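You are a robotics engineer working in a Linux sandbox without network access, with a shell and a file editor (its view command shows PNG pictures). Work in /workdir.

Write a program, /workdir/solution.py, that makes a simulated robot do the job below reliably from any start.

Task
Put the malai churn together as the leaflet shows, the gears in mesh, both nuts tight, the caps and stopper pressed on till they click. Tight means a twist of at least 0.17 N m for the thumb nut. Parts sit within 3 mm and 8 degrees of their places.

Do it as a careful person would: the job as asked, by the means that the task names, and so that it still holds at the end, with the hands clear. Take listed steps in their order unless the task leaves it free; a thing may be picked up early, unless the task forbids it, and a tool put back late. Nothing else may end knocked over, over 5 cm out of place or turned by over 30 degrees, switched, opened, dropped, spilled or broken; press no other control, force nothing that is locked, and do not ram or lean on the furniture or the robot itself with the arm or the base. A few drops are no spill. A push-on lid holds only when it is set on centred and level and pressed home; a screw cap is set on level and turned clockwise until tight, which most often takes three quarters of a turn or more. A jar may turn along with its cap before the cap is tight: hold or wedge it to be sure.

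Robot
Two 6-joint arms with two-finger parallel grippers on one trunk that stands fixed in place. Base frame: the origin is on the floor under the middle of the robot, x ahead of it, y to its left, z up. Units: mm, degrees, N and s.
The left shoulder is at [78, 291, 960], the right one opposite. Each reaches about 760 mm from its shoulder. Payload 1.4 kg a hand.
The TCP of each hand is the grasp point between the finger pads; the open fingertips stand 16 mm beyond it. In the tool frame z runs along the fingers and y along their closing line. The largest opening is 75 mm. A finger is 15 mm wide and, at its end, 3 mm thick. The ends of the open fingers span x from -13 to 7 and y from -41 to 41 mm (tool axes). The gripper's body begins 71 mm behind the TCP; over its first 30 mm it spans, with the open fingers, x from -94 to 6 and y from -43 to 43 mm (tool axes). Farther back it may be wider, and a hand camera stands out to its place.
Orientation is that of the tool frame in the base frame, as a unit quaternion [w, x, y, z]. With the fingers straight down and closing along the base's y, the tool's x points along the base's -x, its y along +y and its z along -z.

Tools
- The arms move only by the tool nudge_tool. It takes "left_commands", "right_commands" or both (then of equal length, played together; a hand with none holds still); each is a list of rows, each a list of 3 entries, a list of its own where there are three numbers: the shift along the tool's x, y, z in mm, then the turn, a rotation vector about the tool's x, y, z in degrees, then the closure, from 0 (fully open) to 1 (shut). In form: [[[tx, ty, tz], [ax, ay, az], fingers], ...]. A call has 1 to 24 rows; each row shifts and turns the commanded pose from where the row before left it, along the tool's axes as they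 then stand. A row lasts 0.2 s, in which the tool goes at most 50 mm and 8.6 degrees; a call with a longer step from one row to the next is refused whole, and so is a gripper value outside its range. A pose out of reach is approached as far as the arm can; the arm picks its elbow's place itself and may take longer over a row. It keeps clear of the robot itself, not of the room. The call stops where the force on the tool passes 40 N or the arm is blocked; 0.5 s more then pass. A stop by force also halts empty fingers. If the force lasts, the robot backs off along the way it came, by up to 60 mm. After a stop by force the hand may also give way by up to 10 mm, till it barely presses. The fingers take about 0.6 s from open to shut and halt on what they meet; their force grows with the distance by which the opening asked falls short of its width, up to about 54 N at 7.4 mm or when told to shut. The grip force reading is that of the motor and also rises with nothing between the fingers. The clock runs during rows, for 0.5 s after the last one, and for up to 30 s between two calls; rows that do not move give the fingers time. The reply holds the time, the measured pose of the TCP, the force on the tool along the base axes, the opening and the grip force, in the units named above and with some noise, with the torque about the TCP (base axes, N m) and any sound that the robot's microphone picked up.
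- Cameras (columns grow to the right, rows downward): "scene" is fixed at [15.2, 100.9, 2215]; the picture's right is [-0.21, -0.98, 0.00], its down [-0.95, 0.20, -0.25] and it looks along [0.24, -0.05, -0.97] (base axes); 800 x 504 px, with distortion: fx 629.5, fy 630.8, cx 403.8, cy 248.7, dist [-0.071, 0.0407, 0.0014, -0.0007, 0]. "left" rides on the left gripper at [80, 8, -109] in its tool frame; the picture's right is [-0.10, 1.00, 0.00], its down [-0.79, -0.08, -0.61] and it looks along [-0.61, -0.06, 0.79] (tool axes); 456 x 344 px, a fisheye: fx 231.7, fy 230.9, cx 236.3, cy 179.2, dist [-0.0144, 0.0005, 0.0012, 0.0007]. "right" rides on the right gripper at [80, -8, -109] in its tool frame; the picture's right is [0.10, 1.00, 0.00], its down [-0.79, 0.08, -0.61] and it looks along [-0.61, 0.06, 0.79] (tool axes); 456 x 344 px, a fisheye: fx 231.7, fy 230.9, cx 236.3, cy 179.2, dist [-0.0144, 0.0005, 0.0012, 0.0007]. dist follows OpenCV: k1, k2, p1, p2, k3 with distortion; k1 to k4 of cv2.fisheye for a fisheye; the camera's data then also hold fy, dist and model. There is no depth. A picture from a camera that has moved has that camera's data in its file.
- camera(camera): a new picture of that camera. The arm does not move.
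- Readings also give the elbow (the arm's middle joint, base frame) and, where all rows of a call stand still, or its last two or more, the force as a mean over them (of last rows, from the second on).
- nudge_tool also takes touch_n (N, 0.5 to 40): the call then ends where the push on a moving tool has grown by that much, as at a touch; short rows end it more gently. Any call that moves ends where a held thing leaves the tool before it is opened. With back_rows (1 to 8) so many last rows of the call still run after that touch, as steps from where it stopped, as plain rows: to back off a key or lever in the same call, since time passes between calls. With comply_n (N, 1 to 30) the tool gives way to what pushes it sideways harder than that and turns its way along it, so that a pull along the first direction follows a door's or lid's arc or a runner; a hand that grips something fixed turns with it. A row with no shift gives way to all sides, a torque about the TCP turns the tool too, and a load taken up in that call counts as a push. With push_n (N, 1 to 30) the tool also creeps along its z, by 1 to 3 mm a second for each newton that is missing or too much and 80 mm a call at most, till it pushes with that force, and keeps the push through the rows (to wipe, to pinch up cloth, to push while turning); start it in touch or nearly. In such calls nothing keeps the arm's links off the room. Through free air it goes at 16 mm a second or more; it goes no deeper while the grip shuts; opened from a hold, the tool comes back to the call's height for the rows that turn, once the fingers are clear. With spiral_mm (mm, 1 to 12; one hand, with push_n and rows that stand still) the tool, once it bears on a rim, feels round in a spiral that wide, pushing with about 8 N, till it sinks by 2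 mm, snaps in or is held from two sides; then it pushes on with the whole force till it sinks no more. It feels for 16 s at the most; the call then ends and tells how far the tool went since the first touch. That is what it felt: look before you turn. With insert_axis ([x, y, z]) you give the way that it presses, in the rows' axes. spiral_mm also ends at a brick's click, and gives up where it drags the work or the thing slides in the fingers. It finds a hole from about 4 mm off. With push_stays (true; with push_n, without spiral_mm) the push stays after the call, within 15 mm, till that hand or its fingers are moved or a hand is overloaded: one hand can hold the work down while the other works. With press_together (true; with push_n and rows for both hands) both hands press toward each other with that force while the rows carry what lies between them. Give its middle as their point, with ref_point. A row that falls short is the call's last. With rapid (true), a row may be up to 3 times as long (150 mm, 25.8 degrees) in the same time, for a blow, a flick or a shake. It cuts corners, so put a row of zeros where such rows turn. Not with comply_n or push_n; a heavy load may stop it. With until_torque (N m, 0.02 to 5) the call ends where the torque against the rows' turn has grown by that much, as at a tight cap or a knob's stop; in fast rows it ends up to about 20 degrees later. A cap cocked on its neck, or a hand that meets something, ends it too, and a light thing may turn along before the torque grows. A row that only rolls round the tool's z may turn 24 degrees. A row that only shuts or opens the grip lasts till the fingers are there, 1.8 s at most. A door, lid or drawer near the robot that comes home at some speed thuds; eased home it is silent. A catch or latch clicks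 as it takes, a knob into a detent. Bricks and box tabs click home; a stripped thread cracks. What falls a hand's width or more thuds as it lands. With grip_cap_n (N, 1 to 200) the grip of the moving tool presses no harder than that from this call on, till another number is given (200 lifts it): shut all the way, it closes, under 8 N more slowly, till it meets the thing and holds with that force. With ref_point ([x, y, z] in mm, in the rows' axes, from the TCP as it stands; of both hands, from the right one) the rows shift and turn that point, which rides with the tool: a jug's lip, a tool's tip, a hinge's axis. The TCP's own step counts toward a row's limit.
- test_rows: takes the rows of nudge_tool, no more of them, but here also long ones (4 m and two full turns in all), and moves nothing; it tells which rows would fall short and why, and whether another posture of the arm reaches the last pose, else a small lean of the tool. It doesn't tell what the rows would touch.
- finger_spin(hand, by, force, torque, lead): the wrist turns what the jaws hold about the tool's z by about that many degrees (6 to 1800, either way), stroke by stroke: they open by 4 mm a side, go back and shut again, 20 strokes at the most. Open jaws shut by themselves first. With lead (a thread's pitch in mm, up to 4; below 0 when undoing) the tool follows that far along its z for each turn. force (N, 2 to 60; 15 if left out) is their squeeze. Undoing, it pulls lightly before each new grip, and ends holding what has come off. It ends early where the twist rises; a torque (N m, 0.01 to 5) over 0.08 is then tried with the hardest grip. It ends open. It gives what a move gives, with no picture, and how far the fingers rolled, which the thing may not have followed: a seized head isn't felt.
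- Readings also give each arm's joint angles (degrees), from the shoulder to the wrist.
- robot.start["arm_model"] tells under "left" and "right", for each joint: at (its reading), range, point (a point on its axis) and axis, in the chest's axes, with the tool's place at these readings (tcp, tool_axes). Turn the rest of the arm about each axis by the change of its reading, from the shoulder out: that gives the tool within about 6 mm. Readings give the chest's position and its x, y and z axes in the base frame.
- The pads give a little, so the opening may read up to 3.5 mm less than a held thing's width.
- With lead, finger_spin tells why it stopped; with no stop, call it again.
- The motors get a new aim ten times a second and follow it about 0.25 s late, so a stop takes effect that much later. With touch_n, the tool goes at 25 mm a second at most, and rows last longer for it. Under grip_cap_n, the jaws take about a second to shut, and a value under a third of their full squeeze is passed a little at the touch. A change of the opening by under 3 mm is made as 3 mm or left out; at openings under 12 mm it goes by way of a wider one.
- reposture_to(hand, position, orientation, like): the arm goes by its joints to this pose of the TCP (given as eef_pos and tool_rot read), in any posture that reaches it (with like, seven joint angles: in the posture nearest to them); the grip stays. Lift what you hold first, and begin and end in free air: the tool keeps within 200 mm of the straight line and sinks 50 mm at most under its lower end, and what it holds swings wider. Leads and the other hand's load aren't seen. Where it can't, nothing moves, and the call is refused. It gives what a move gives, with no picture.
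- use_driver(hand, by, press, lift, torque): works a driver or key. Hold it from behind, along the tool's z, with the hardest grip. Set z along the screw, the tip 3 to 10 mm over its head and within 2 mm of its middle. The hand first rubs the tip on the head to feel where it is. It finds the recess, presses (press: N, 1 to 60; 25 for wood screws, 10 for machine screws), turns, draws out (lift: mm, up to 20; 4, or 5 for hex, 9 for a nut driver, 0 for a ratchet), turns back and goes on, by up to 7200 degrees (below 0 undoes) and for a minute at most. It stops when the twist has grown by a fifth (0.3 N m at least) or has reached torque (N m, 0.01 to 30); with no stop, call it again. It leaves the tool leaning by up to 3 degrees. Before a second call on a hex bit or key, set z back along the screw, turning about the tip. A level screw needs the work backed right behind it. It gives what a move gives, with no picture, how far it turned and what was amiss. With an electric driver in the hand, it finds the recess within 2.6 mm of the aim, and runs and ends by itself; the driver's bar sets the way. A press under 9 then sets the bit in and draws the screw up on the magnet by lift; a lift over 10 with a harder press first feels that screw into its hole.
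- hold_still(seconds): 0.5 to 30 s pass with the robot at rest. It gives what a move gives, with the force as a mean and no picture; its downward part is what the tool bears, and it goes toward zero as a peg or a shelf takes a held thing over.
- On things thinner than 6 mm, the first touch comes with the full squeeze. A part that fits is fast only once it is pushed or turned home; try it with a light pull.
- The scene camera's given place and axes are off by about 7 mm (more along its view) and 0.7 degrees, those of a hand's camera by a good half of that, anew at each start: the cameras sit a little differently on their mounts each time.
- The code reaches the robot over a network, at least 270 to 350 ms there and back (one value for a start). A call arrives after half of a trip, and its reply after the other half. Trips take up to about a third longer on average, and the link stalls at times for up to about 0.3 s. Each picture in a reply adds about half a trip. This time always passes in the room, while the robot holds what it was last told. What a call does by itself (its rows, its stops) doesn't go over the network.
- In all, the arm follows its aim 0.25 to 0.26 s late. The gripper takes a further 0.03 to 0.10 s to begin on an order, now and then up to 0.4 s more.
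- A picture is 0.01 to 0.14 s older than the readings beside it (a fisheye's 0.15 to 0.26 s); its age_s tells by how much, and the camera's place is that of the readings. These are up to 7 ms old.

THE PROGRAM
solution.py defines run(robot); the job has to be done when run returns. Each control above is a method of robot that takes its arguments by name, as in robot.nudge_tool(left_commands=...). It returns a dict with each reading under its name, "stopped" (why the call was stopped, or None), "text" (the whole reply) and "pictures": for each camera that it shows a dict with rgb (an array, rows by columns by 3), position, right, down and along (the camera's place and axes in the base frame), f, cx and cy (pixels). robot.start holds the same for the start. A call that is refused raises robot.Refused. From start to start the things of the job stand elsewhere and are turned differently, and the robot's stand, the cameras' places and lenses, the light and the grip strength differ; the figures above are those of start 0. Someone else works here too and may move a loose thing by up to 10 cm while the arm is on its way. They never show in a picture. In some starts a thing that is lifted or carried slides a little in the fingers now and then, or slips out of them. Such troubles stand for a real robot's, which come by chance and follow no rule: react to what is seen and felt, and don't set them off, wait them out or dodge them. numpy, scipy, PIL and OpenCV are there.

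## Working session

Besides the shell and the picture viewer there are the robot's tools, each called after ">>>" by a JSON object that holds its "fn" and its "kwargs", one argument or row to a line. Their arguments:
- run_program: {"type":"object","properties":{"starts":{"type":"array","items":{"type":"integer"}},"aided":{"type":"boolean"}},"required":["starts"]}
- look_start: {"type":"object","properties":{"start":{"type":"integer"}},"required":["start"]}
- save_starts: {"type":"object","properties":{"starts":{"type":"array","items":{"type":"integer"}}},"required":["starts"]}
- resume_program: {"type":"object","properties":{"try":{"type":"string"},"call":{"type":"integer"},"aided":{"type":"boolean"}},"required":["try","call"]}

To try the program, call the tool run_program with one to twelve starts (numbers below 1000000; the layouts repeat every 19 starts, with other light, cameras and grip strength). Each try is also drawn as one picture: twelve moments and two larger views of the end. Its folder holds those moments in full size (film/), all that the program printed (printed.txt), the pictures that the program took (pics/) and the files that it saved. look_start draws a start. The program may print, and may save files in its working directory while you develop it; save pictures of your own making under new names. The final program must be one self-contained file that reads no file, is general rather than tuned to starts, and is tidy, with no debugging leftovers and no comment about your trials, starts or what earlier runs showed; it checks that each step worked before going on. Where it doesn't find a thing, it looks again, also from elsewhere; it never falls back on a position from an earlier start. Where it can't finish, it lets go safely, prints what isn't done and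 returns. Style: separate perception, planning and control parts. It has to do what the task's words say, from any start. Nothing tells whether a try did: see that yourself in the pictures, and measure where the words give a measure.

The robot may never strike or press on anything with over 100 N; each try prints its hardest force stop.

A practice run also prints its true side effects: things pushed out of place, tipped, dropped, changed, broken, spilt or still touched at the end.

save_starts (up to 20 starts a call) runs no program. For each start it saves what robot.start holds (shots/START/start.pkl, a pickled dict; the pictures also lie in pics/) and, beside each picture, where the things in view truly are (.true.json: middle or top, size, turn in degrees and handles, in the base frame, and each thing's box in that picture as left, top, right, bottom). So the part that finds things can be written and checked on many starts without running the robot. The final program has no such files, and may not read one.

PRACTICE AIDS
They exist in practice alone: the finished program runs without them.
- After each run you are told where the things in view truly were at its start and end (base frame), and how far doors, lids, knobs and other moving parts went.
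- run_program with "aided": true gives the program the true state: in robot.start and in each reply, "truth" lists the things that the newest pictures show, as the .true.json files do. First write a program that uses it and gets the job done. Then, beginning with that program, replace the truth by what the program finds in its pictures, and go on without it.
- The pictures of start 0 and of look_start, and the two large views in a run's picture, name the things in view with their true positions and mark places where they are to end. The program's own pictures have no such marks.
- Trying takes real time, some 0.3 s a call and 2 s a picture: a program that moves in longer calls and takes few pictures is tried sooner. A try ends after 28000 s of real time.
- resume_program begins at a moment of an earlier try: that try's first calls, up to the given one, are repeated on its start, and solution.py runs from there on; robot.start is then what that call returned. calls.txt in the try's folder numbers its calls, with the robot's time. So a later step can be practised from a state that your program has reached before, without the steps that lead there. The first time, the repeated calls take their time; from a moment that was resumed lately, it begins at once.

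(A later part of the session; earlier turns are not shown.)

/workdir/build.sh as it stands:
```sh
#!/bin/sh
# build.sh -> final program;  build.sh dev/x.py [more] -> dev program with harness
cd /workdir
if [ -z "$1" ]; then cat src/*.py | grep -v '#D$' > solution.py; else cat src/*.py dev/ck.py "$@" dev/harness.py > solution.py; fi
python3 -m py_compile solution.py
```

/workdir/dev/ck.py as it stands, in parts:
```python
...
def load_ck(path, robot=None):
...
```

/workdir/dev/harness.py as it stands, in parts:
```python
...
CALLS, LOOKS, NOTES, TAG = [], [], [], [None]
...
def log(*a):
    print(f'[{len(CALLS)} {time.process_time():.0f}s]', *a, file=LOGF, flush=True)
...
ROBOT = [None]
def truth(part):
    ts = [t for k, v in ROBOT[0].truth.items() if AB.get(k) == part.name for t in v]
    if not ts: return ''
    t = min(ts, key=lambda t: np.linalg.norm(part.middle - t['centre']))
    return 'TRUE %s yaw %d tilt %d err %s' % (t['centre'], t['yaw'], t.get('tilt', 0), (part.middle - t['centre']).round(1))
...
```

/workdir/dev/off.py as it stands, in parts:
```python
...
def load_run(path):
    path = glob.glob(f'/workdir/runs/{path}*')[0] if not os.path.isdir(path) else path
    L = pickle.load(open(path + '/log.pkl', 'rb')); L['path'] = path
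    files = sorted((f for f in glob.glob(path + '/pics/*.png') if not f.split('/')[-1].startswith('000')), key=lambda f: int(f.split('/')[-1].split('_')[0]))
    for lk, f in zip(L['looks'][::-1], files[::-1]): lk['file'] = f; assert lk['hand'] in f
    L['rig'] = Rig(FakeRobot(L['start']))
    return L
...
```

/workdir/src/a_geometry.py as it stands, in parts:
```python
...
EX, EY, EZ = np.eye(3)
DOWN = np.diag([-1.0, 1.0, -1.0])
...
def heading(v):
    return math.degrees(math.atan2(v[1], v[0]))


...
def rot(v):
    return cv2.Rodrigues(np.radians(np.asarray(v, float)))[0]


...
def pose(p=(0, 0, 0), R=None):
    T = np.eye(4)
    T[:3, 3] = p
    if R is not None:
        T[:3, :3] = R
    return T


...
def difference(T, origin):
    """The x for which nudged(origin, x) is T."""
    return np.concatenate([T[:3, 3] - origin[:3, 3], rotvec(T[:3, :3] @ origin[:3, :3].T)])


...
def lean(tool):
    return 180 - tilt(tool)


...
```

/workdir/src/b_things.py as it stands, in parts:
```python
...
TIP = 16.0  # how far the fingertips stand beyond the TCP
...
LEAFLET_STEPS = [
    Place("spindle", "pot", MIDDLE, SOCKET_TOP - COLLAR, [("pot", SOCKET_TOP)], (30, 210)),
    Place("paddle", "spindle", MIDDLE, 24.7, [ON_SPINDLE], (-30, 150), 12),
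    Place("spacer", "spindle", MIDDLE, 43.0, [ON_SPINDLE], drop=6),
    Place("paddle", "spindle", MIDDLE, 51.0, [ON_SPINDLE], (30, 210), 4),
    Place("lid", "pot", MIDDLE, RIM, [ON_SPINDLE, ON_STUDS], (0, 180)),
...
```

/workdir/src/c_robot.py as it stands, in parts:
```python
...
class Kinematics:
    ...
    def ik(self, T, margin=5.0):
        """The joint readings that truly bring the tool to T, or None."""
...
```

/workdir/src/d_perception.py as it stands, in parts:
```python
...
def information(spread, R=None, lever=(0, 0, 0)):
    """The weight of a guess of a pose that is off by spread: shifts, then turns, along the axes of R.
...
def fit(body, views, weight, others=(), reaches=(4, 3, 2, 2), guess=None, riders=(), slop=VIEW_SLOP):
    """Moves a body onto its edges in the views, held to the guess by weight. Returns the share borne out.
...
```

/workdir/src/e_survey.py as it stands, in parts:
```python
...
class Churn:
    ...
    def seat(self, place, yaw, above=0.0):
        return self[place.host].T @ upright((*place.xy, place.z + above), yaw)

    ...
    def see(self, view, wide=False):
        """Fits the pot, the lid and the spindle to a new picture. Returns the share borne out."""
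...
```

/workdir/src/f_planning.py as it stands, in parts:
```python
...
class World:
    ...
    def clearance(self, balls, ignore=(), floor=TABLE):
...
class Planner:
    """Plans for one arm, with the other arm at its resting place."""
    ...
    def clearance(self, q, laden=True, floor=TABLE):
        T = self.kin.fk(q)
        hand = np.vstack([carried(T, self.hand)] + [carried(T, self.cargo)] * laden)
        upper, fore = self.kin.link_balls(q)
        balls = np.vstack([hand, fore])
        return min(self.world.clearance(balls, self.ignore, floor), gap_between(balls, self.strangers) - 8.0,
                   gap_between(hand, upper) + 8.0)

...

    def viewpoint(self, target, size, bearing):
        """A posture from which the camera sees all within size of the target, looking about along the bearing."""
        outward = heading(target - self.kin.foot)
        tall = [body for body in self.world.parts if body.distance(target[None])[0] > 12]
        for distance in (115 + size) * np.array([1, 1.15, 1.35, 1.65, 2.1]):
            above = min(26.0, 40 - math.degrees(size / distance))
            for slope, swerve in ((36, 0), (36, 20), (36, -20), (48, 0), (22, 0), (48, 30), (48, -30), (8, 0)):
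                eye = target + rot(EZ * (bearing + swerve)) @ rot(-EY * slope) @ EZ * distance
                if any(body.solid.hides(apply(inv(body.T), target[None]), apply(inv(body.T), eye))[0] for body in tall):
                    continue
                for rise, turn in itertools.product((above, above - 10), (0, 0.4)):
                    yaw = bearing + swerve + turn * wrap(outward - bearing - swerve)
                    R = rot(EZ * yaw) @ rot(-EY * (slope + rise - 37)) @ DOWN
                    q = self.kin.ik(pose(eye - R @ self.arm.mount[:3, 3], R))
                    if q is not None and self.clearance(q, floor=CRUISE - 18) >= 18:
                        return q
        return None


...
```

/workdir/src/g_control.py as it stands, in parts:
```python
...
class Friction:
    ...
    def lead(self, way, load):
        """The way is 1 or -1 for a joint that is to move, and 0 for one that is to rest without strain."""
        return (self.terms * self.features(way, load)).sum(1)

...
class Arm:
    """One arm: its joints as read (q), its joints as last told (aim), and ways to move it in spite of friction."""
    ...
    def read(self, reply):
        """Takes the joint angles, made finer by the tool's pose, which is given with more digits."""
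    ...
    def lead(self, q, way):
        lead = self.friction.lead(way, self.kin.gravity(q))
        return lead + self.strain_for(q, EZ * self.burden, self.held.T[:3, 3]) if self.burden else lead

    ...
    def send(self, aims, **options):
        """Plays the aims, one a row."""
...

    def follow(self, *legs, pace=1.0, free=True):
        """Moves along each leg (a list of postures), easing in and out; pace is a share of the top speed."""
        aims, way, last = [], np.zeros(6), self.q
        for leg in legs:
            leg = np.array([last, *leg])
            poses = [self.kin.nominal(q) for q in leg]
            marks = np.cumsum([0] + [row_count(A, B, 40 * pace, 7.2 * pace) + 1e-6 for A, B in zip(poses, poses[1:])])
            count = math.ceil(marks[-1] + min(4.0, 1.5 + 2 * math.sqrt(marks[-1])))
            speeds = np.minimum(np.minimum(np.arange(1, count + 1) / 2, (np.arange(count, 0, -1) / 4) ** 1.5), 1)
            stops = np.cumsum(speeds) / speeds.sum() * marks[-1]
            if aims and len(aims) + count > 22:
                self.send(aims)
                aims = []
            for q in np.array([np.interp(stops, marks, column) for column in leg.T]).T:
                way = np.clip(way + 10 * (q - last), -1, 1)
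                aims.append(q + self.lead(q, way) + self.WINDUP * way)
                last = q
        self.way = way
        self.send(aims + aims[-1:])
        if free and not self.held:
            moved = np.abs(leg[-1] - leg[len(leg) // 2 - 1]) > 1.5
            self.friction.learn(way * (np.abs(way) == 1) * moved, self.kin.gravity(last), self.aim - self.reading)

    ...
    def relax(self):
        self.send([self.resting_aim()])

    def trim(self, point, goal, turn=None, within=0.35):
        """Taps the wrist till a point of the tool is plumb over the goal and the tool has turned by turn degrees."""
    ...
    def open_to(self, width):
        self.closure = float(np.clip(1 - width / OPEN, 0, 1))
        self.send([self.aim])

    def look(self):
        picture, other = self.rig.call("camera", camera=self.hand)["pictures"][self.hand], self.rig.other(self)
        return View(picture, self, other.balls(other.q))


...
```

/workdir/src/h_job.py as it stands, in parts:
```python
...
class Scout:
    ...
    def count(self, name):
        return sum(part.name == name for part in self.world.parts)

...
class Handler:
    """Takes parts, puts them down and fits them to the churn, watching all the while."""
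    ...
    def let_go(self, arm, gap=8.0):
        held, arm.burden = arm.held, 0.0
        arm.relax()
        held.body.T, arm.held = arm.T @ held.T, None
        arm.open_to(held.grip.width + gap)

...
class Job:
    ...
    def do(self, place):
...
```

```bash
cd /workdir && cut -c1-200 runs/018_start0/log.txt | grep -v '^\S* \S*    trim' | grep -v ' pot 0\.\| lid 0\.\| spindle 0\.' | cut -c1-190 | tail -n +4 | sed -e 's/np.True_/T/; s/np.False_/F/; s/array//' | awk 'NR<17 || NR>30'
```

```text
[58 8s] examine lid [554.51 443.22] 0.69 ('lid', ([553.81, 441.71, 769.21]), 'tilt 0', T, 'TRUE [554.0, 442.0, 769.0] yaw 140 tilt 0 err [-0.2 -0.3  0.2]') [207, 209, 207]
[65 9s] examine crank [ 481.61 -138.73] 0.61 ('crank', ([ 532.1 , -146.38,  771.37]), 'tilt 0', T, 'TRUE [533.0, -146.0, 771.0] yaw -38 tilt 0 err [-0.9 -0.4  0.4]') [159, 159, 1
[72 11s] examine paddle [320.69 505.96] 0.56 ('paddle', ([323.37, 511.15, 749.78]), 'tilt 89', False, 'TRUE [323.0, 510.0, 751.0] yaw -102 tilt 90 err [ 0.4  1.2 -1.2]') [166, 166, 165]
[78 14s] examine paddle [320.72 505.82] 0.57 ('paddle', ([323.53, 510.95, 749.67]), 'tilt 89', False, 'TRUE [323.0, 510.0, 751.0] yaw -102 tilt 90 err [ 0.5  1.  -1.3]') [166, 166, 164]
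[88 15s] examine spacer [463.81 239.46] 0.70 ('spacer', ([464.1 , 240.43, 754.03]), 'tilt 0', T, 'TRUE [464.0, 241.0, 754.0] yaw 150 tilt 0 err [ 0.1 -0.6  0. ]') [149, 149, 149]
[97 17s] examine gear [ 319.54 -231.92] 0.64 ('gear', ([ 319.07, -231.24,  755.35]), 'tilt 39', False, 'TRUE [319.0, -231.0, 755.0] yaw 2 tilt 39 err [ 0.1 -0.2  0.4]') [137, 136, 137]
[103 19s] examine bush [ 473.09 -217.5 ] 0.59 ('bush', ([ 470.28, -217.79,  756.78]), 'tilt 0', T, 'TRUE [470.0, -218.0, 757.0] yaw -141 tilt 0 err [ 0.3  0.2 -0.2]') [153, 152, 
[109 20s] examine nut [ 395.3 -270.9] 0.59 ('nut', ([ 395.79, -268.2 ,  757.64]), 'tilt 0', T, 'TRUE [396.0, -268.0, 757.0] yaw -164 tilt 0 err [-0.2 -0.2  0.6]') [153, 154, 153]
[115 22s] examine nut [ 606.53 -130.46] 0.49 ('nut', ([ 603.64, -131.11,  758.2 ]), 'tilt 1', F, 'TRUE [604.0, -131.0, 757.0] yaw -16 tilt 0 err [-0.4 -0.1  1.2]') [154, 154, 15
[121 24s] examine axle cap [ 411.11 -179.13] 0.56 ('axle cap', ([ 412.02, -178.17,  757.73]), 'tilt 0', T, 'TRUE [412.0, -178.0, 757.0] yaw 89 tilt 0 err [ 0.  -0.2  0.7]') [149,
[127 25s] examine spindle cap [ 309.99 -190.68] 0.75 ('spindle cap', ([ 310.79, -189.04,  747.61]), 'tilt 0', T, 'TRUE [311.0, -189.0, 747.0] yaw 47 tilt 0 err [-0.2 -0.   0.6]')
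[133 26s] examine stopper [ 589.1 -265.5] 0.65 ('stopper', ([ 580.41, -265.83,  757.7 ]), 'tilt 0', T, 'TRUE [580.0, -266.0, 758.0] yaw -159 tilt 0 err [ 0.4  0.2 -0.3]') [154, 1
[139 28s] examine ring [ 516.95 -281.9 ] 0.72 ('ring', ([ 516.69, -281.28,  752.05]), 'tilt 0', T, 'TRUE [517.0, -281.0, 752.0] yaw -73 tilt 0 err [-0.3 -0.3  0. ]') [149, 151, 1
[139 28s] ===== pot [464.57  72.41 739.72] ('left', ([360.,   0., 740.]))
[143 28s] confirm pot match 0.35 borne 0.67 alike 1.00 [ 0.87  0.1   0.01 -0.2  -0.    0.39] TRUE [466.0, 73.0, 792.0] yaw 178 tilt 0 err [-0.3 -0.6 -0.1]
[145 28s]  at [-0.14  3.42 -0.71  0.2   0.01  0.22] lean 10 [35.55 51.78 65.4  54.69 90.84  2.59]
[185 29s]  held 0.52 [-0.09  0.02 -0.01 -0.   -0.05  0.08] off grip [ 0.78  0.13  0.18  0.   -0.02  0.29]
[185 29s]  hover gap 2.4 miss [ 1.35 -0.61] turn [-0.08 -0.15  0.03]
[188 29s]  held 0.51 [ 0.11 -0.02 -0.01  0.01  0.05  0.08] off grip [0.89 0.12 0.17 0.01 0.03 0.37]
[188 29s]  hover gap 2.3 miss [0.26 0.01] turn [0.15 0.14 0.16]
[189 29s]  dip to 5.3 of 5.0 [-2.3  3.1  0.8]
[190 29s]  lower 17.2 14.3 [ 8.2 -7.3  1.2]
[190 29s]  DOWN [-0.51  0.23  0.9   0.07  0.09  0.03] [ 8.2 -7.3  1.2]
[195 29s] ===== paddle ck_195 rss 264
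[195 29s] RESTAGE paddle tilt 89 -> 35 score 9.8 [404.09 384.83 763.6 ] cost 0.6666666666666666
[199 29s] confirm paddle match 0.35 borne 0.64 alike 0.94 [-0.42  1.86 -0.3  -0.24 -1.19 -0.3 ] TRUE [323.0, 510.0, 751.0] yaw -102 tilt 90 err [-0.   3.1 -1.7]
[201 29s]  at [-1.07 -0.84  1.   -0.23  0.08  0.01] lean 19 [-33.52  25.47 128.36  13.65 104.03  40.96]
[204 30s]  dip 1.2 1.5563984766332624
[205 30s]  closed [-0.6  -0.29 -0.38 -0.13 -0.03  0.07] 17.1 18.3
[207 30s]  held 0.61 [-0.08 -0.27 -0.17 -0.04 -0.04  0.49] off grip [-0.75 -0.3  -0.4  -0.04 -0.2   0.57]
[211 30s]  held 0.64 [-0.06 -0.16  0.14  0.02 -0.04  0.19] off grip [-0.81 -0.46 -0.25 -0.02 -0.24  0.75]
[213 30s]  put high -1.0 [ 1.14 -0.32 -0.96 -0.04 -0.13  0.06] lean 55 [-5.4  0.3  2.3]
[224 31s] examine paddle [406.54 389.3 ] 0.63 ('paddle', ([399.77, 393.62, 761.04]), 'tilt 89', False, 'TRUE [400.0, 393.0, 761.0] yaw -177 tilt 90 err [-0.2  0.6  0. ]') [165, 167, 167
[224 31s] RESTAGE paddle tilt 89 -> 35 score 11.1 [401.63 394.02 759.65] cost 0.6666666666666666
[227 31s] confirm paddle match 0.37 borne 0.54 alike 0.82 [ 0.8  -0.53 -0.67  0.55 -0.54  0.34] TRUE [400.0, 393.0, 761.0] yaw -177 tilt 90 err [ 0.6  0.1 -0.7]
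[229 31s]  at [-0.29 -1.31  0.84 -0.16 -0.01  0.23] lean 9 [-14.97  30.41 116.17  25.86  88.59 -12.72]
[232 31s]  dip 1.0 -0.2157809519821967
[233 31s]  dip 1.3 -0.010344895429284406
[234 31s]  dip 1.3 0.09438938750849957
[235 31s]  dip 1.2 0.239865329339068
[236 31s]  closed [ 1.28 -0.07  0.91  0.28 -0.38  0.14] 17.3 18.3
[238 31s]  held 0.65 [-0.28  0.34  0.35  0.28  0.68 -1.04] off grip [ 1.22  0.19  1.24  0.56  1.09 -0.79]
[241 31s]  held 0.69 [-0.23 -0.04  0.38 -0.04 -0.32  0.2 ] off grip [ 0.98  0.15  1.62  0.53  0.77 -0.59]
[243 31s]  put high -1.2 [-1.35 -0.61 -1.21 -0.02  0.2   0.05] lean 54 [-0.2  0.1  3.5]
[254 32s] examine paddle [403.73 389.08] 0.47 ('paddle', ([407.34, 377.05, 761.83]), 'tilt 86', False, 'TRUE [407.0, 378.0, 761.0] yaw -153 tilt 90 err [ 0.3 -1.   0.8]') [166, 166, 166
[254 32s] RESTAGE paddle tilt 86 -> 35 score 11.3 [401.63 394.02 759.65] cost 0.6666666666666666
[257 32s] confirm paddle match 0.29 borne 0.57 alike 0.93 [-0.87  1.03 -0.41  1.97  0.1   4.02] TRUE [407.0, 378.0, 761.0] yaw -153 tilt 90 err [0.  0.3 0.1]
[259 32s]  at [-0.39 -0.44  0.26 -0.14 -0.19 -0.18] lean 9 [-12.75  30.63 115.75  25.78  91.05  13.23]
[260 32s]  closed [-0.19 -0.67  0.37 -0.22 -0.23 -0.2 ] 17.1 18.3
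[262 32s]  held 0.62 [ 0.17 -0.04  0.89 -0.01  0.21  0.12] off grip [-0.28  0.06  1.23 -0.25  0.3  -0.03]
[264 32s]  held 0.71 [-0.75  0.03  0.96 -0.02 -0.46  0.02] off grip [-1.03  0.1   2.2  -0.28 -0.16 -0.01]
[266 33s]  put high -0.9 [-0.07  1.8  -0.87  0.12 -0.15  0.22] lean 55 [-0.6 -1.6  3.8]
[277 33s] examine paddle [405.49 390.18] 0.50 ('paddle', ([409.37, 379.8 , 762.42]), 'tilt 87', False, 'TRUE [409.0, 380.0, 761.0] yaw -153 tilt 90 err [ 0.4 -0.2  1.4]') [166, 166, 165
[277 34s] RESTAGE paddle tilt 87 -> 35 score 11.2 [401.63 394.02 759.65] cost 0.6666666666666666
[280 34s] confirm paddle match 0.31 borne 0.56 alike 0.90 [-0.42  0.73 -0.41  1.55  0.22  3.23] TRUE [409.0, 380.0, 761.0] yaw -153 tilt 90 err [0.4 0.7 0.8]
[282 34s]  at [-0.57  0.33  0.73  0.22 -0.03  0.15] lean 9 [-12.68  31.18 114.4   26.97  92.07  13.13]
[283 34s]  closed [-0.47  0.18  0.74  0.13 -0.06  0.1 ] 17.1 18.3
[285 34s]  held 0.59 [ 0.11  0.18  0.56 -0.26 -0.18 -0.18] off grip [-0.11  0.11  1.43 -0.06 -0.05 -0.06]
[287 34s]  held 0.67 [-0.79  0.06  1.07 -0.07 -0.77 -0.03] off grip [-0.89  0.16  2.49 -0.13 -0.82 -0.09]
[289 34s]  put high -0.5 [ 0.72  1.07 -0.53  0.37 -0.22 -0.12] lean 55 [-2.6 -4.3  2.5]
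[300 35s] examine paddle [405.93 390.75] 0.42 ('paddle', ([409.04, 375.18, 756.76]), 'tilt 89', False, 'TRUE [407.0, 378.0, 761.0] yaw -151 tilt 90 err [ 2.  -2.8 -4.2]') [165, 166, 165
[300 35s] RESTAGE paddle tilt 89 -> 35 score 6.9 [404.09 384.83 763.6 ] cost 1.6666666666666667
[303 35s] confirm paddle match 0.22 borne 0.41 alike 0.64 [-7.9  -0.43  0.31 -4.    0.51 -0.5 ] TRUE [407.0, 378.0, 761.0] yaw -151 tilt 90 err [-5.8 -3.2 -4.5]
[305 35s]  at [ 1.77  0.68  2.1  -0.08 -0.39 -0.2 ] lean 30 [-10.67  19.75 141.2   -9.6   94.11   8.8 ]
[306 35s]  dip 2.1 0.7918172158957759
[307 35s]  dip 1.3 -0.010224300709751333
[308 35s]  dip 1.4 -0.006872329627867657
[309 35s]  dip 1.4 -0.016558887004407552
[310 35s]  dip 1.4 -0.00232745427217651
[311 35s]  closed [ 1.39  1.35  1.13 -0.05 -0.17 -0.06] 17.0 18.3
[313 35s]  held 0.44 [-0.8  -0.95 -0.59  0.   -1.76  2.16] off grip [ 1.32 -0.87 -0.1  -0.28 -1.63  2.11]
[316 35s]  held 0.43 [ 0.41 -0.37  0.1   0.2   0.39  1.18] off grip [ 1.73 -1.24  0.01 -0.05 -1.25  3.28]
[318 35s]  put high -0.9 [ 2.13 -0.1  -0.94 -0.16 -0.63  0.19] lean 55 [-4.   2.2  2.5]
[329 36s] examine paddle [407.43 390.02] 0.48 ('paddle', ([412.76, 398.69, 759.74]), 'tilt 88', False, 'TRUE [412.0, 397.0, 761.0] yaw -176 tilt 90 err [ 0.8  1.7 -1.3]') [165, 165, 166
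[329 36s] RESTAGE paddle tilt 88 -> 35 score 8.5 [404.09 384.83 763.6 ] cost 0.6666666666666666
[332 36s] confirm paddle match 0.28 borne 0.77 alike 0.67 [ 0.85 -1.42  0.33 -2.25  1.45  2.69] TRUE [412.0, 397.0, 761.0] yaw -176 tilt 90 err [ 1.2  0.3 -1.3]
[334 36s]  at [ 3.06  1.05  1.78  0.37 -0.34  0.25] lean 30 [-17.28  22.83 135.46  -6.15  84.59 -12.49]
[336 36s]  dip 1.2 1.455452382876956
[337 36s]  closed [ 0.31  0.28 -0.18  0.14  0.43  0.24] 17.3 18.3
[339 36s]  held 0.67 [-0.05  0.06 -0.42 -0.12 -0.27  0.08] off grip [-0.08 -0.03 -0.87  0.07 -0.68  0.22]
[342 37s]  held 0.64 [-0.01 -0.23  0.3   0.07  0.13  0.24] off grip [-0.09 -0.26 -0.57  0.14 -0.55  0.45]
[344 37s]  put high -1.2 [ 1.27 -0.84 -1.16 -0.12 -0.18  0.16] lean 55 [-4.1  0.5  2.9]
[355 37s] examine paddle [406.43 388.82] 0.41 ('paddle', ([401.39, 388.39, 761.5 ]), 'tilt 90', False, 'TRUE [401.0, 392.0, 761.0] yaw -172 tilt 90 err [ 0.4 -3.6  0.5]') [166, 166, 166
```

```bash
cd /workdir && cat > tmp/x.py <<'E'
exec(open('/workdir/dev/off.py').read())
L=load_run('018_start7')
print(L['start']['arm_model']['right']['range'])
for i in (512,513,514,515,516,517,541,542,543,544):
    n,kw,r=L['calls'][i]
    print(i,n,{k:v for k,v in kw.items() if 'commands' not in k}, r.get('clock'), r.get('right_joint angles'), r.get('right_width'), r.get('right_wrist_torque'))
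    if n=='finger_spin': print(r['text'][-420:])
E
python3 tmp/x.py; for d in runs/012_start* runs/018_start*; do echo $d $(stat -c %y $d/pics/$(ls $d/pics | head -1) | cut -c12-19) $(stat -c %y $d/log.pkl | cut -c12-19) $(tail -1 $d/calls.txt | cut -c1-60); done; ls runs/018_start7 | head -30 | tr '\n' ' '; sed -n 513,519p runs/018_start7/calls.txt | cut -c1-150
```

```text
[[-148.0, 173.0], [-88.0, 118.0], [0.0, 0.0], [2.0, 175.0], [-88.0, 88.0], [2.0, 178.0], [-118.0, 118.0]]
512 camera {'camera': 'right'} None None None None
513 nudge_tool {} 913.0 [38.7, 41.0, 0.0, 76.8, 60.9, 85.3, -6.5] 23.8 [-0.17, -0.02, 0.02]
514 finger_spin {'hand': 'right', 'by': 1080, 'force': 15, 'torque': 0.25, 'lead': 1.0} 978.9 [31.4, 30.1, 0.0, 98.1, 51.0, 83.5, 117.5] 74.8 [0.0, 0.02, 0.05]
l_rot: [-0.052, 0.681, 0.73, 0.022]
right_ft_force: [-3.5, -1.2, 3.3]
right_mean force: [-3.25, -1.8, 3.04]
right_wrist_torque: [0.0, 0.02, 0.05]
right_width: 74.8
right_finger_force: 0.1
right_joint angles: [31.4, 30.1, 0.0, 98.1, 51.0, 83.5, 117.5]
right_elbow: [190.1, -221.0, 1188.0]
chest position: [-0.1, -0.2, 960.0]
chest axes: [[1.0, 0.0, 0.0], [0.0, 1.0, 0.0], [0.0, 0.0, 1.0]]
fingers rolled: 127.0
strokes: 5
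515 reposture_to {'hand': 'right', 'position': [376.4026746877723, -39.68168876150884, 849.7756868834972], 'orientation': [-0.0524379126931399, 0.6812474179905136, 0.7298357361448342, 0.022181502193788206], 'like': [31.38615100459899, 30.05434660670176, 0.0, 98.08976973342828, 51.015564894392035, 83.5313542975943, 117.48225777835451]} 979.9 [31.4, 30.0, 0.0, 98.0, 51.1, 83.4, 117.4] 74.8 [-0.05, 0.03, 0.01]
516 finger_spin {'hand': 'right', 'by': 1080, 'force': 15, 'torque': 0.25, 'lead': 1.0} 1047.6 [31.1, 31.0, 0.0, 96.9, 52.7, 81.4, 117.5] 24.0 [0.04, -0.11, -0.08]
_force: [-3.5, -4.0, 3.6]
right_mean force: [-3.47, -2.58, 4.17]
right_wrist_torque: [0.04, -0.11, -0.08]
right_width: 24.0
right_finger_force: 10.7
right_joint angles: [31.1, 31.0, 0.0, 96.9, 52.7, 81.4, 117.5]
right_elbow: [194.0, -219.1, 1185.9]
chest position: [-0.2, -0.2, 960.0]
chest axes: [[1.0, 0.0, 0.0001], [0.0, 1.0, 0.0], [-0.0001, 0.0, 1.0]]
fingers rolled: 2.0
strokes: 2
stopped: the grip shut on nothing
517 reposture_to {'hand': 'right', 'position': [373.39443008046135, -37.084845903766166, 850.4019199238973], 'orientation': [-0.07363383394736185, 0.6829670470188451, 0.7265612019273133, 0.015584961934779687], 'like': [31.077075246228674, 30.988223040932322, 0.0, 96.8908817825693, 52.68640728237422, 81.39121012605457, 117.48434026387216]} 1048.6 [31.1, 30.9, 0.0, 96.8, 52.6, 81.6, 117.5] 22.7 [0.04, -0.48, -0.08]
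541 camera {'camera': 'right'} None None None None
542 nudge_tool {} 1088.1 [60.1, 31.0, 0.0, 92.5, 54.2, 85.2, -2.8] 23.1 [-0.06, 0.22, -0.01]
543 finger_spin {'hand': 'right', 'by': 1080, 'force': 15, 'torque': 0.25, 'lead': 1.0} 1160.6 [52.6, 20.1, 0.0, 112.4, 44.5, 83.0, 116.8] 22.7 [-0.08, 0.08, 0.01]
e: [-0.1, -0.2, 1.7]
right_mean force: [0.12, -0.12, 1.62]
right_wrist_torque: [-0.08, 0.08, 0.01]
right_width: 22.7
right_finger_force: 28.4
right_joint angles: [52.6, 20.1, 0.0, 112.4, 44.5, 83.0, 116.8]
right_elbow: [126.9, -211.9, 1208.1]
chest position: [-0.1, -0.2, 960.0]
chest axes: [[1.0, 0.0, 0.0], [0.0, 1.0, 0.0], [0.0, 0.0, 1.0]]
fingers rolled: 117.0
strokes: 5
stopped: the arm has no room for the strokes
544 reposture_to {'hand': 'right', 'position': [233.74015252426466, 24.931118487294327, 853.7746925482232], 'orientation': [-0.05842928144671518, 0.5287532875889266, 0.846176901613498, 0.03147429283245401], 'like': [52.62565884177384, 20.04897923205845, 0.0, 112.43500657680381, 44.532696968908745, 82.99964882729915, 116.8014470351177]} 1161.7 [52.6, 20.1, 0.0, 112.4, 44.5, 82.9, 116.8] 22.4 [0.0, 0.03, 0.04]
runs/012_start0 00:00:00 00:24:36 141 270.0 s nudge_tool
runs/012_start1 00:00:00 00:24:48 139 282.2 s nudge_tool
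runs/012_start3 00:00:00 00:24:34 137 267.8 s nudge_tool
runs/012_start4 00:00:00 00:24:39 142 274.0 s nudge_tool
runs/018_start0 00:00:00 01:59:50 356 692.9 s nudge_tool
runs/018_start7 00:00:00 02:16:20 663 1361.6 s camera
calls.txt ck_159.pkl ck_190.pkl ck_231.pkl ck_267.pkl ck_294.pkl ck_361.pkl ck_391.pkl ck_454.pkl ck_486.pkl ck_521.pkl ck_548.pkl ck_576.pkl ck_601.pkl ck_643.pkl ck_648.pkl film film.png log.pkl log.txt pics printed.txt solution.py 513 911.8 s camera
514 913.0 s nudge_tool
515 978.9 s finger_spin
516 979.9 s reposture_to
517 1047.6 s finger_spin
518 1048.6 s reposture_to
519 1049.0 s camera
```

```bash
cd /workdir && python3 - <<'E'
import re
def sub(path, a, b):
    s=open(path).read(); assert s.count(a)==1, (path, a, s.count(a)); open(path,'w').write(s.replace(a,b))
sub('src/f_planning.py', '''    def viewpoint(self''', '''    def stroke(self, point):
        """The longest run of postures in which the tool, upright at a point, turns clockwise."""
        outward = heading(point - self.kin.foot)
        postures = [self.kin.ik(pose(point, rot(EZ * (outward + yaw)) @ DOWN), 6.0) for yaw in range(100, -101, -10)]
        runs = itertools.groupby(postures, lambda q: q is not None and self.clearance(q, False) > 1)
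        return max((list(run) for free, run in runs if free), key=len, default=[])

    def viewpoint(self''')
sub('src/g_control.py', "def follow(self, *legs, pace=1.0, free=True):", "def follow(self, *legs, pace=1.0, free=True, **options):")
sub('src/g_control.py', "                self.send(aims)\n", "                self.send(aims, **options)\n")
sub('src/g_control.py', "        self.send(aims + aims[-1:])\n", "        self.send(aims + aims[-1:], **options)\n")
E
cat > dev/p8.py <<'E'
def lagt(arm): return (arm.aim - arm.reading - arm.lead(arm.q, np.array([0,0,0,0,0,1.])))[5] * Arm.STIFFNESS[5]
def tighten(self, arm):
    churn, mover, nut = self.churn, self.mover, arm.held.body
    place = self.place
    self.let_go(arm, 22)
    for n in range(12):
        view = arm.look(); churn.see(view)
        nut.T = pose([*churn.seat(place, 0)[:2, 3], nut.T[2, 3]])
        sc = fit(nut, [view], information([0.3, 0.3, 1.5, 0.3, 0.3, 0.1]), churn.parts)
        log('NUT %.2f' % sc, difference(nut.T, churn.seat(place, 0))[:3], truth(nut), [ (t['centre'], t['yaw']) for t in ROBOT[0].truth['churn pot']])
        point = churn.seat(place, 0)[:3, 3]; point[2] = nut.T[2, 3] + 6 + TIP
        stroke = Planner(self.world, arm, 47, [nut]).stroke(point)
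        k = int(np.argmin([abs(q[5] - arm.q[5]) for q in stroke]))
        if k: arm.follow(stroke[k - 1::-1], free=False)
        arm.relax()
        log(' back', arm.T[:3, 3] - point, lean(arm.T), arm.q)
        arm.trim(0 * EZ, point, within=0.8)
        arm.open_to(0)
        log(' shut', arm.T[:3, 3] - point, arm.width)
        stop = False
        try:
            arm.follow(stroke[1:], free=False, until_torque=0.1)
        except Trouble as t: log(' STOP', t); stop = True
        log(' turned', arm.T[:3, 3] - point, lean(arm.T), arm.q, 'lag %.3f' % lagt(arm), arm.width, CALLS[-1][2][arm.hand + '_wrist_torque'], arm.force)
        if stop:
            for more in range(24):
                T = pose(point, rot(-EZ * 2) @ (arm.T if more == 0 else T)[:3, :3]); q = arm.kin.ik(T, 0)
                if q is None: break
                way = np.sign(q - arm.q) * (np.abs(q - arm.q) > .3)
                arm.send([q + arm.lead(q, way)] * 2)
                log('  more', more, 'yaw %.1f' % heading(arm.T[:3, 1]), 'lag %.3f' % lagt(arm), arm.width, CALLS[-1][2][arm.hand + '_wrist_torque'], arm.force, arm.T[:3, 3] - point)
                if more % 6 == 5: arm.look(); log('    ', truth(nut), [ (t['centre'], t['yaw']) for t in ROBOT[0].truth['churn pot']])
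        arm.relax(); arm.open_to(47)
        if stop:
            self.stops = getattr(self, 'stops', 0) + 1
            if self.stops % 2 == 0: break
Handler.tighten = tighten
def run(robot):
    job = load_ck('/workdir/runs/018_start7/ck_486.pkl', robot)
    for place in LEAFLET_STEPS[8:9]:
        job.handler.place = place
        job.do(place)
E
./build.sh dev/p8.py
```

```text
(no output)
```

>>> {"fn": "resume_program", "kwargs": {
  "try": "018_start7",
  "call": 486,
  "aided": true
}}

```text
start 7: the program ran to its end; ended at 1016 s after 111 calls; force stops 0; side effects: none; picture: runs/019_start7/film.png
truly, at the start (base frame, mm): churn pot middle [456.0, -51.0, 792.0], turned 19.0 degrees; churn spindle middle [305.0, 169.0, 810.0], turned -92.0 degrees; churn paddle middle [280.0, 241.0, 759.0], turned -26.0 degrees; churn paddle middle [456.0, 123.0, 759.0], turned -166.0 degrees; paddle spacer middle [361.0, 198.0, 754.0], turned 69.0 degrees; churn lid middle [543.0, 294.0, 768.0], turned -21.0 degrees; brass bush middle [343.0, -412.0, 757.0], turned -159.0 degrees; small gear middle [264.0, -391.0, 749.0], turned 28.0 degrees; thrust ring middle [407.0, -424.0, 752.0], turned 144.0 degrees; crank gear middle [341.0, -274.0, 771.0], turned -171.0 degrees; axle cap middle [444.0, -344.0, 757.0], turned 15.0 degrees; spindle cap middle [374.0, -364.0, 757.0], turned 121.0 degrees; filler stopper middle [437.0, -287.0, 758.0], turned 91.0 degrees; thumb nut middle [543.0, -269.0, 757.0], turned 95.0 degrees; thumb nut middle [508.0, -316.0, 757.0], turned -77.0 degrees; gear board middle [441.0, -339.0, 745.0], turned -92.0 degrees
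truly, at the end (base frame, mm): churn pot middle [307.0, -20.0, 792.0], turned -26.0 degrees; churn spindle middle [307.0, -19.0, 806.0], turned -87.0 degrees; churn paddle middle [307.0, -19.0, 779.0], turned -24.0 degrees; churn paddle middle [307.0, -19.0, 805.0], turned -146.0 degrees; paddle spacer middle [307.0, -19.0, 792.0], turned 23.0 degrees; churn lid middle [306.0, -20.0, 844.0], turned -27.0 degrees; brass bush middle [307.0, -20.0, 832.0], turned -110.0 degrees; small gear middle [264.0, -391.0, 749.0], turned 28.0 degrees; thrust ring middle [326.0, 19.0, 838.0], turned -153.0 degrees; crank gear middle [341.0, -275.0, 771.0], turned -171.0 degrees; axle cap middle [444.0, -344.0, 757.0], turned 15.0 degrees; spindle cap middle [374.0, -364.0, 757.0], turned 121.0 degrees; filler stopper middle [290.0, -52.0, 833.0], turned 152.0 degrees; thumb nut middle [372.0, -52.0, 844.0], turned -10.0 degrees; thumb nut middle [508.0, -316.0, 757.0], turned -77.0 degrees; paddle board middle [396.0, 237.0, 754.0], turned -91.0 degrees
```

```bash
cd /workdir && cut -c1-220 runs/019_start7/log.txt | grep -v '^\S* \S*    trim' | grep -v ' pot 0\.\| lid 0\.\| spindle 0\.\| held 0' | tail -n +10; ls runs/019_start7/pics | head -3; ls runs/019_start7/pics | wc -l
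```

```text
[30 3s]  dip to 0.8 of 5.0 [-6.1 -5.3  2.8]
[31 3s]  dip to 1.4 of 5.0 [-5.4 -4.4  4.3]
[32 3s]  dip to 7.6 of 5.0 [-4.  -3.7  3. ]
[33 3s]  lower 1.9 -1.0 [7.6 4.8 1.9]
[33 3s]  DOWN [ 1.32  0.75  4.86 -0.06 -0.26  0.32] [7.6 4.8 1.9]
[37 3s] NUT 0.21 [ 0.26 -0.19  5.58] TRUE [372.0, -47.0, 844.0] yaw 97 tilt 0 err [-1.8 -0.1  1.3] [([306.0, -15.0, 792.0], -26.0)]
[39 3s]  back [ 1.19  1.02 -1.96] 0.13246796398340166 [ 44.62  30.16  94.55  53.42  85.56 -91.33]
[41 3s]  shut [ 0.98  0.48 -1.84] 23.8
[42 3s]    !! stopped in row 3 (right hand): the torque grew by the amount asked; the commanded pose is now the measured one 
[43 3s]  STOP the right arm fell short: stopped in row 3 (right hand): the torque grew by the amount asked; the commanded pose is now the measured one
[43 3s]  turned [ 2.43  2.02 -2.03] 0.47647784985463204 [ 44.62  31.84  91.94  54.81  85.62 -85.36] lag -0.036 23.8 [0.25, -0.25, 0.08] [-0.1 -0.2 -0.3]
[44 3s]   more 0 yaw -137.9 lag 0.030 23.8 [-0.13, 0.24, 0.09] [ 7.3  5.4 -2.1] [ 2.59  2.39 -1.32]
[45 3s]   more 1 yaw -139.8 lag 0.051 23.8 [0.01, 0.21, 0.1] [ 2.7  0.3 -2.2] [ 2.1   0.38 -1.63]
[46 3s]   more 2 yaw -142.3 lag -0.001 23.8 [-0.01, -0.03, 0.13] [-3.8 -6.3 -6. ] [-0.23  0.07 -1.51]
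[47 3s]   more 3 yaw -144.7 lag -0.017 23.8 [0.33, -0.05, 0.08] [-4.7 -6.1  0.2] [ 1.07 -0.81 -2.14]
[48 3s]   more 4 yaw -145.9 lag 0.038 23.8 [0.08, 0.04, 0.13] [-2.1 -4.4 -2.4] [ 0.91 -1.16 -1.81]
[49 3s]   more 5 yaw -148.8 lag -0.020 23.8 [0.37, -0.17, 0.09] [-5.4 -7.4 -0.4] [ 1.63 -1.16 -2.13]
[50 3s]      TRUE [373.0, -49.0, 844.0] yaw 79 tilt 0 err [-2.8  1.9  1.3] [([307.0, -17.0, 792.0], -26.0)]
[51 3s]   more 6 yaw -149.8 lag 0.046 23.8 [-0.05, 0.09, 0.1] [-0.6 -2.9 -2.6] [ 1.91 -0.66 -2.02]
[52 3s]   more 7 yaw -151.9 lag 0.049 23.8 [-0.06, -0.11, 0.09] [-5.4 -6.  -3.4] [ 1.97 -2.02 -1.47]
[53 3s]   more 8 yaw -154.1 lag 0.027 23.8 [0.11, -0.05, 0.07] [-6.1 -6.4  0.6] [ 1.75 -1.04 -2.16]
[54 3s]   more 9 yaw -155.9 lag 0.029 23.8 [-0.08, -0.13, 0.08] [-6.4 -6.9 -5.1] [ 0.88 -0.56 -1.54]
[55 3s]   more 10 yaw -158.1 lag 0.028 23.8 [0.09, 0.0, 0.08] [-5.9 -5.3 -0.2] [ 1.9 -1.3 -2.2]
[56 3s]   more 11 yaw -159.8 lag 0.052 23.8 [-0.06, 0.09, 0.09] [-0.8 -3.5 -1.7] [ 1.9  -1.95 -1.97]
[57 3s]      TRUE [373.0, -49.0, 845.0] yaw 68 tilt 0 err [-2.8  1.9  0.3] [([307.0, -17.0, 792.0], -26.0)]
[58 3s]   more 12 yaw -162.5 lag 0.005 23.8 [0.23, -0.19, 0.1] [-6.1 -7.5  0.2] [ 1.71 -1.91 -2.31]
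[59 3s]   more 13 yaw -163.7 lag 0.065 23.8 [-0.06, 0.06, 0.1] [-3.  -4.2 -2.2] [ 2.31 -2.77 -2.02]
[60 3s]   more 14 yaw -166.1 lag 0.027 23.8 [0.09, 0.0, 0.1] [-4.8 -6.5  0. ] [ 1.8  -1.95 -2.23]
[61 3s]   more 15 yaw -167.7 lag 0.063 23.8 [-0.13, 0.09, 0.13] [-2.9 -4.8 -1.7] [ 1.87 -3.07 -2.07]
[62 3s]   more 16 yaw -170.2 lag 0.024 23.8 [0.08, -0.02, 0.12] [-5.4 -7.6 -0.4] [ 1.96 -2.54 -2.49]
[63 3s]   more 17 yaw -171.9 lag 0.044 23.8 [-0.06, 0.03, 0.08] [-3.4 -6.4 -3.2] [ 1.32 -2.58 -1.71]
[64 3s]      TRUE [372.0, -50.0, 845.0] yaw 56 tilt 0 err [-1.8  2.9  0.3] [([307.0, -18.0, 792.0], -26.0)]
[65 3s]   more 18 yaw -174.1 lag 0.021 23.8 [0.23, -0.14, 0.08] [-6.4 -7.3  0.6] [ 1.22 -1.54 -2.3 ]
[66 3s]   more 19 yaw -175.7 lag 0.049 23.8 [-0.11, 0.11, 0.08] [-3.5 -5.1 -2. ] [ 1.52 -1.46 -2.24]
[67 3s]   more 20 yaw -177.8 lag 0.044 23.8 [-0.11, 0.18, 0.12] [-2.8 -4.8 -2.1] [ 1.47 -1.74 -1.81]
[68 3s]   more 21 yaw 179.7 lag 0.010 23.8 [0.16, 0.04, 0.12] [-5.7 -7.4  0.5] [ 1.16 -1.66 -2.23]
[69 3s]   more 22 yaw 178.2 lag 0.035 23.8 [-0.03, -0.01, 0.1] [-4.6 -6.1 -3.4] [ 0.89 -1.77 -1.93]
[70 3s]   more 23 yaw 176.4 lag 0.054 23.8 [-0.05, 0.03, 0.1] [-4.1 -5.4 -2.7] [ 0.76 -1.87 -1.55]
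[71 3s]      TRUE [372.0, -50.0, 845.0] yaw 45 tilt 0 err [-1.8  2.9  0.3] [([307.0, -18.0, 792.0], -26.0)]
[74 3s] NUT 0.10 [ 0.17 -0.16  2.49] TRUE [372.0, -50.0, 844.0] yaw 45 tilt 0 err [-2.   2.4 -0.8] [([307.0, -18.0, 792.0], -26.0)]
[76 3s]  back [ 0.05  0.58 -0.42] 0.1647989722089278 [ 44.6   29.85  95.17  52.97  85.42 -90.82]
[77 3s]  shut [-0.24  0.37 -0.43] 23.8
[78 3s]    !! stopped in row 3 (right hand): the torque grew by the amount asked; the commanded pose is now the measured one 
[79 3s]  STOP the right arm fell short: stopped in row 3 (right hand): the torque grew by the amount asked; the commanded pose is now the measured one
[79 3s]  turned [ 1.34  1.56 -0.84] 0.33671432628958087 [ 44.61  31.55  92.6   54.32  85.52 -84.93] lag -0.039 23.8 [0.26, -0.35, 0.03] [-1.4 -1.9 -0.3]
[80 3s]   more 0 yaw -138.3 lag 0.038 23.8 [-0.2, 0.25, 0.1] [ 2.3  0.4 -0.4] [ 1.63  0.94 -0.61]
[81 3s]   more 1 yaw -140.2 lag 0.047 23.8 [-0.01, 0.17, 0.13] [-2.7 -4.4 -3. ] [ 1.07 -0.5  -0.38]
[82 3s]   more 2 yaw -142.6 lag 0.022 23.8 [0.12, 0.07, 0.07] [-4.6 -5.4  0.9] [ 0.82 -1.01 -1.08]
[83 3s]   more 3 yaw -144.3 lag 0.033 23.8 [0.01, 0.23, 0.12] [-4.2 -5.  -1. ] [ 0.68 -0.57 -1.01]
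[84 3s]   more 4 yaw -146.9 lag -0.008 23.8 [0.33, -0.25, 0.07] [-5.6 -7.1 -0.1] [ 0.51 -0.51 -1.13]
[85 3s]   more 5 yaw -148.2 lag 0.041 23.8 [-0.01, 0.12, 0.04] [-2.4 -4.8 -1.7] [ 0.51 -0.4  -0.79]
[86 3s]      TRUE [373.0, -51.0, 844.0] yaw 27 tilt 0 err [-3.   3.4 -0.8] [([308.0, -19.0, 792.0], -26.0)]
[87 3s]   more 6 yaw -150.4 lag 0.026 23.8 [0.11, 0.02, 0.11] [-4.4 -7.  -0.1] [ 0.62 -0.97 -0.86]
[88 3s]   more 7 yaw -152.3 lag 0.030 23.8 [0.13, -0.02, 0.1] [-5.7 -5.5  0.4] [ 0.59 -0.81 -0.82]
[89 3s]   more 8 yaw -154.3 lag 0.023 23.8 [0.07, 0.05, 0.11] [-2.6 -5.4 -0.9] [ 0.43 -0.02 -1.15]
[90 3s]   more 9 yaw -156.4 lag 0.017 23.8 [0.13, -0.05, 0.11] [-5.1 -6.5 -0.2] [ 0.17  0.04 -1.17]
[91 3s]   more 10 yaw -158.3 lag 0.043 23.8 [-0.09, -0.04, 0.11] [-2.6 -3.4 -3.8] [ 1.23 -1.72 -0.35]
[92 3s]   more 11 yaw -160.8 lag 0.004 23.8 [0.18, -0.08, 0.07] [-5.  -6.8  0.7] [ 1.21 -1.18 -1.3 ]
[93 3s]      TRUE [373.0, -52.0, 844.0] yaw 14 tilt 0 err [-3.   4.4 -0.8] [([307.0, -20.0, 792.0], -26.0)]
[94 3s]   more 12 yaw -162.0 lag 0.057 23.8 [-0.11, 0.09, 0.09] [-3.1 -4.7 -1.8] [ 1.1  -1.44 -0.78]
[95 3s]   more 13 yaw -164.6 lag 0.003 23.8 [0.18, -0.15, 0.08] [-5.7 -7.7 -0.8] [ 0.44 -0.28 -1.16]
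[96 3s]   more 14 yaw -166.3 lag 0.042 23.8 [-0.08, 0.08, 0.14] [-3.1 -4.3 -1.7] [ 1.39 -2.1  -0.99]
[97 3s]   more 15 yaw -168.4 lag 0.024 23.8 [0.15, -0.1, 0.11] [-4.1 -6.2 -0.4] [ 0.8  -0.51 -1.03]
[98 3s]   more 16 yaw -169.9 lag 0.060 23.8 [-0.14, 0.17, 0.1] [-3.  -5.2 -1.9] [ 1.16 -1.1  -0.71]
[99 3s]   more 17 yaw -172.2 lag 0.057 23.8 [-0.01, 0.09, 0.12] [-4.8 -6.  -0.2] [ 2.28 -2.18 -0.98]
[100 3s]      TRUE [373.0, -52.0, 844.0] yaw 2 tilt 0 err [-3.   4.4 -0.8] [([307.0, -20.0, 792.0], -26.0)]
[101 3s]   more 18 yaw -174.2 lag 0.047 23.8 [-0.09, 0.06, 0.12] [-2.8 -5.1 -1.6] [ 1.38 -1.97 -0.62]
[102 3s]   more 19 yaw -176.2 lag 0.037 23.8 [0.12, -0.03, 0.08] [-5.7 -7.7  0.1] [ 1.   -1.2  -1.07]
[103 3s]   more 20 yaw -178.1 lag 0.040 23.8 [-0.06, 0.19, 0.12] [-3.  -5.2 -2.6] [ 0.94 -0.62 -0.7 ]
[104 3s]   more 21 yaw -180.0 lag 0.045 23.5 [-0.08, -0.09, 0.1] [-7.7 -8.1 -4.5] [ 0.38 -0.64 -0.14]
[105 3s]   more 22 yaw 177.4 lag 0.025 23.5 [-0.02, 0.01, 0.08] [-5.4 -6.7 -0.1] [ 2.17 -1.17 -1.16]
[106 3s]   more 23 yaw 175.9 lag 0.053 23.5 [-0.01, 0.22, 0.1] [-2.6 -4.8 -2.5] [ 1.72 -1.25 -0.6 ]
[107 3s]      TRUE [372.0, -52.0, 844.0] yaw -10 tilt 0 err [-2.   4.4 -0.8] [([307.0, -20.0, 792.0], -26.0)]
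[111 4s] PLACED nut 0.23 [ 0.63 -0.36  2.04  0.08 -0.01 -0.  ] TRUE [372.0, -52.0, 844.0] yaw -10 tilt 0 err [-1.3  0.9 -1.6]
538_right.json
538_right.png
543_right.json
40
```

```bash
cd /workdir && cat > dev/p8.py <<'E'
def lagt(arm): return (arm.aim - arm.reading - arm.lead(arm.q, np.array([0,0,0,0,0,1.])))[5] * Arm.STIFFNESS[5]
def pots(): return [(t['centre'], t['yaw']) for t in ROBOT[0].truth['churn pot']]
def tighten(self, arm):
    churn, mover, nut = self.churn, self.mover, arm.held.body
    place = self.place
    self.let_go(arm, 22)
    tight = 0
    for n in range(18):
        view = arm.look(); churn.see(view)
        nut.T = churn.seat(place, 0, max(0, 4 - n * 0.4))
        log('NUT', n, truth(nut), pots())
        point = churn.seat(place, 0)[:3, 3]; point[2] = nut.T[2, 3] + 6 + TIP
        stroke = Planner(self.world, arm, 47, [nut]).stroke(point)
        k = int(np.argmin([abs(q[5] - arm.q[5]) for q in stroke]))
        if k: arm.follow(stroke[k - 1::-1], free=False)
        arm.relax()
        arm.trim(0 * EZ, point, within=0.8)
        arm.closure = 1.0; arm.send([arm.aim], grip_cap_n=15 if not tight else 200)
        log(' shut', arm.T[:3, 3] - point, arm.width, CALLS[-1][2][arm.hand + '_finger_force'])
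        if tight:
            for more in range(30):
                T = pose(point, rot(-EZ * 2) @ (arm.T if more == 0 else T)[:3, :3]); q = arm.kin.ik(T, 0)
                if q is None: break
                way = np.sign(q - arm.q) * (np.abs(q - arm.q) > .3)
                arm.send([q + arm.lead(q, way)] * 2)
                log('  more', more, 'yaw %.1f' % heading(arm.T[:3, 1]), 'lag %.3f' % lagt(arm), arm.width, CALLS[-1][2][arm.hand + '_wrist_torque'], arm.force, arm.T[:3, 3] - point)
                if more % 3 == 2: arm.look(); log('    ', truth(nut), pots())
            arm.relax(); arm.open_to(47)
            break
        for part in (stroke[1:8], stroke[8:15], stroke[15:]):
            if not part: continue
            arm.follow(part, free=False)
            log(' turned', arm.T[:3, 3] - point, '%.1f' % lean(arm.T), 'j6 %.0f' % arm.q[5], 'lag %.3f' % lagt(arm), arm.width, CALLS[-1][2][arm.hand + '_wrist_torque'], arm.force)
            if lagt(arm) > 0.085: tight = 1; break
        arm.relax(); arm.open_to(47)
Handler.tighten = tighten
def run(robot):
    job = load_ck('/workdir/runs/018_start7/ck_486.pkl', robot)
    for place in LEAFLET_STEPS[8:9]:
        job.handler.place = place
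        job.do(place)
E
./build.sh dev/p8.py
```

```text
(no output)
```

>>> {"fn": "resume_program", "kwargs": {
  "try": "018_start7",
  "call": 486,
  "aided": true
}}

```text
start 7: the program ran to its end; ended at 1261 s after 171 calls; force stops 0; side effects: none; picture: runs/020_start7/film.png
truly, at the start (base frame, mm): churn pot middle [456.0, -51.0, 792.0], turned 19.0 degrees; churn spindle middle [305.0, 169.0, 810.0], turned -92.0 degrees; churn paddle middle [280.0, 241.0, 759.0], turned -26.0 degrees; churn paddle middle [456.0, 123.0, 759.0], turned -166.0 degrees; paddle spacer middle [361.0, 198.0, 754.0], turned 69.0 degrees; churn lid middle [543.0, 294.0, 768.0], turned -21.0 degrees; brass bush middle [343.0, -412.0, 757.0], turned -159.0 degrees; small gear middle [264.0, -391.0, 749.0], turned 28.0 degrees; thrust ring middle [407.0, -424.0, 752.0], turned 144.0 degrees; crank gear middle [341.0, -274.0, 771.0], turned -171.0 degrees; axle cap middle [444.0, -344.0, 757.0], turned 15.0 degrees; spindle cap middle [374.0, -364.0, 757.0], turned 121.0 degrees; filler stopper middle [437.0, -287.0, 758.0], turned 91.0 degrees; thumb nut middle [543.0, -269.0, 757.0], turned 95.0 degrees; thumb nut middle [508.0, -316.0, 757.0], turned -77.0 degrees; gear board middle [441.0, -339.0, 745.0], turned -92.0 degrees
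truly, at the end (base frame, mm): churn pot middle [306.0, -19.0, 792.0], turned -30.0 degrees; churn spindle middle [306.0, -19.0, 806.0], turned -90.0 degrees; churn lid middle [305.0, -19.0, 844.0], turned -30.0 degrees; brass bush middle [305.0, -18.0, 832.0], turned -113.0 degrees; small gear middle [264.0, -391.0, 749.0], turned 28.0 degrees; thrust ring middle [327.0, 19.0, 838.0], turned -156.0 degrees; crank gear middle [341.0, -275.0, 771.0], turned -171.0 degrees; axle cap middle [444.0, -344.0, 757.0], turned 15.0 degrees; filler stopper middle [287.0, -50.0, 833.0], turned 149.0 degrees; thumb nut middle [369.0, -55.0, 838.0], turned 82.0 degrees; thumb nut middle [508.0, -316.0, 757.0], turned -77.0 degrees; paddle board middle [396.0, 237.0, 754.0], turned -91.0 degrees; gear board middle [441.0, -339.0, 745.0], turned -92.0 degrees; churn leaflet middle [725.0, -52.0, 873.0], turned -83.0 degrees
<run_path>.Trouble: the right arm fell short: stopped in row 7 (right hand): the held thing left the tool; the commanded pose is now the measured one
```

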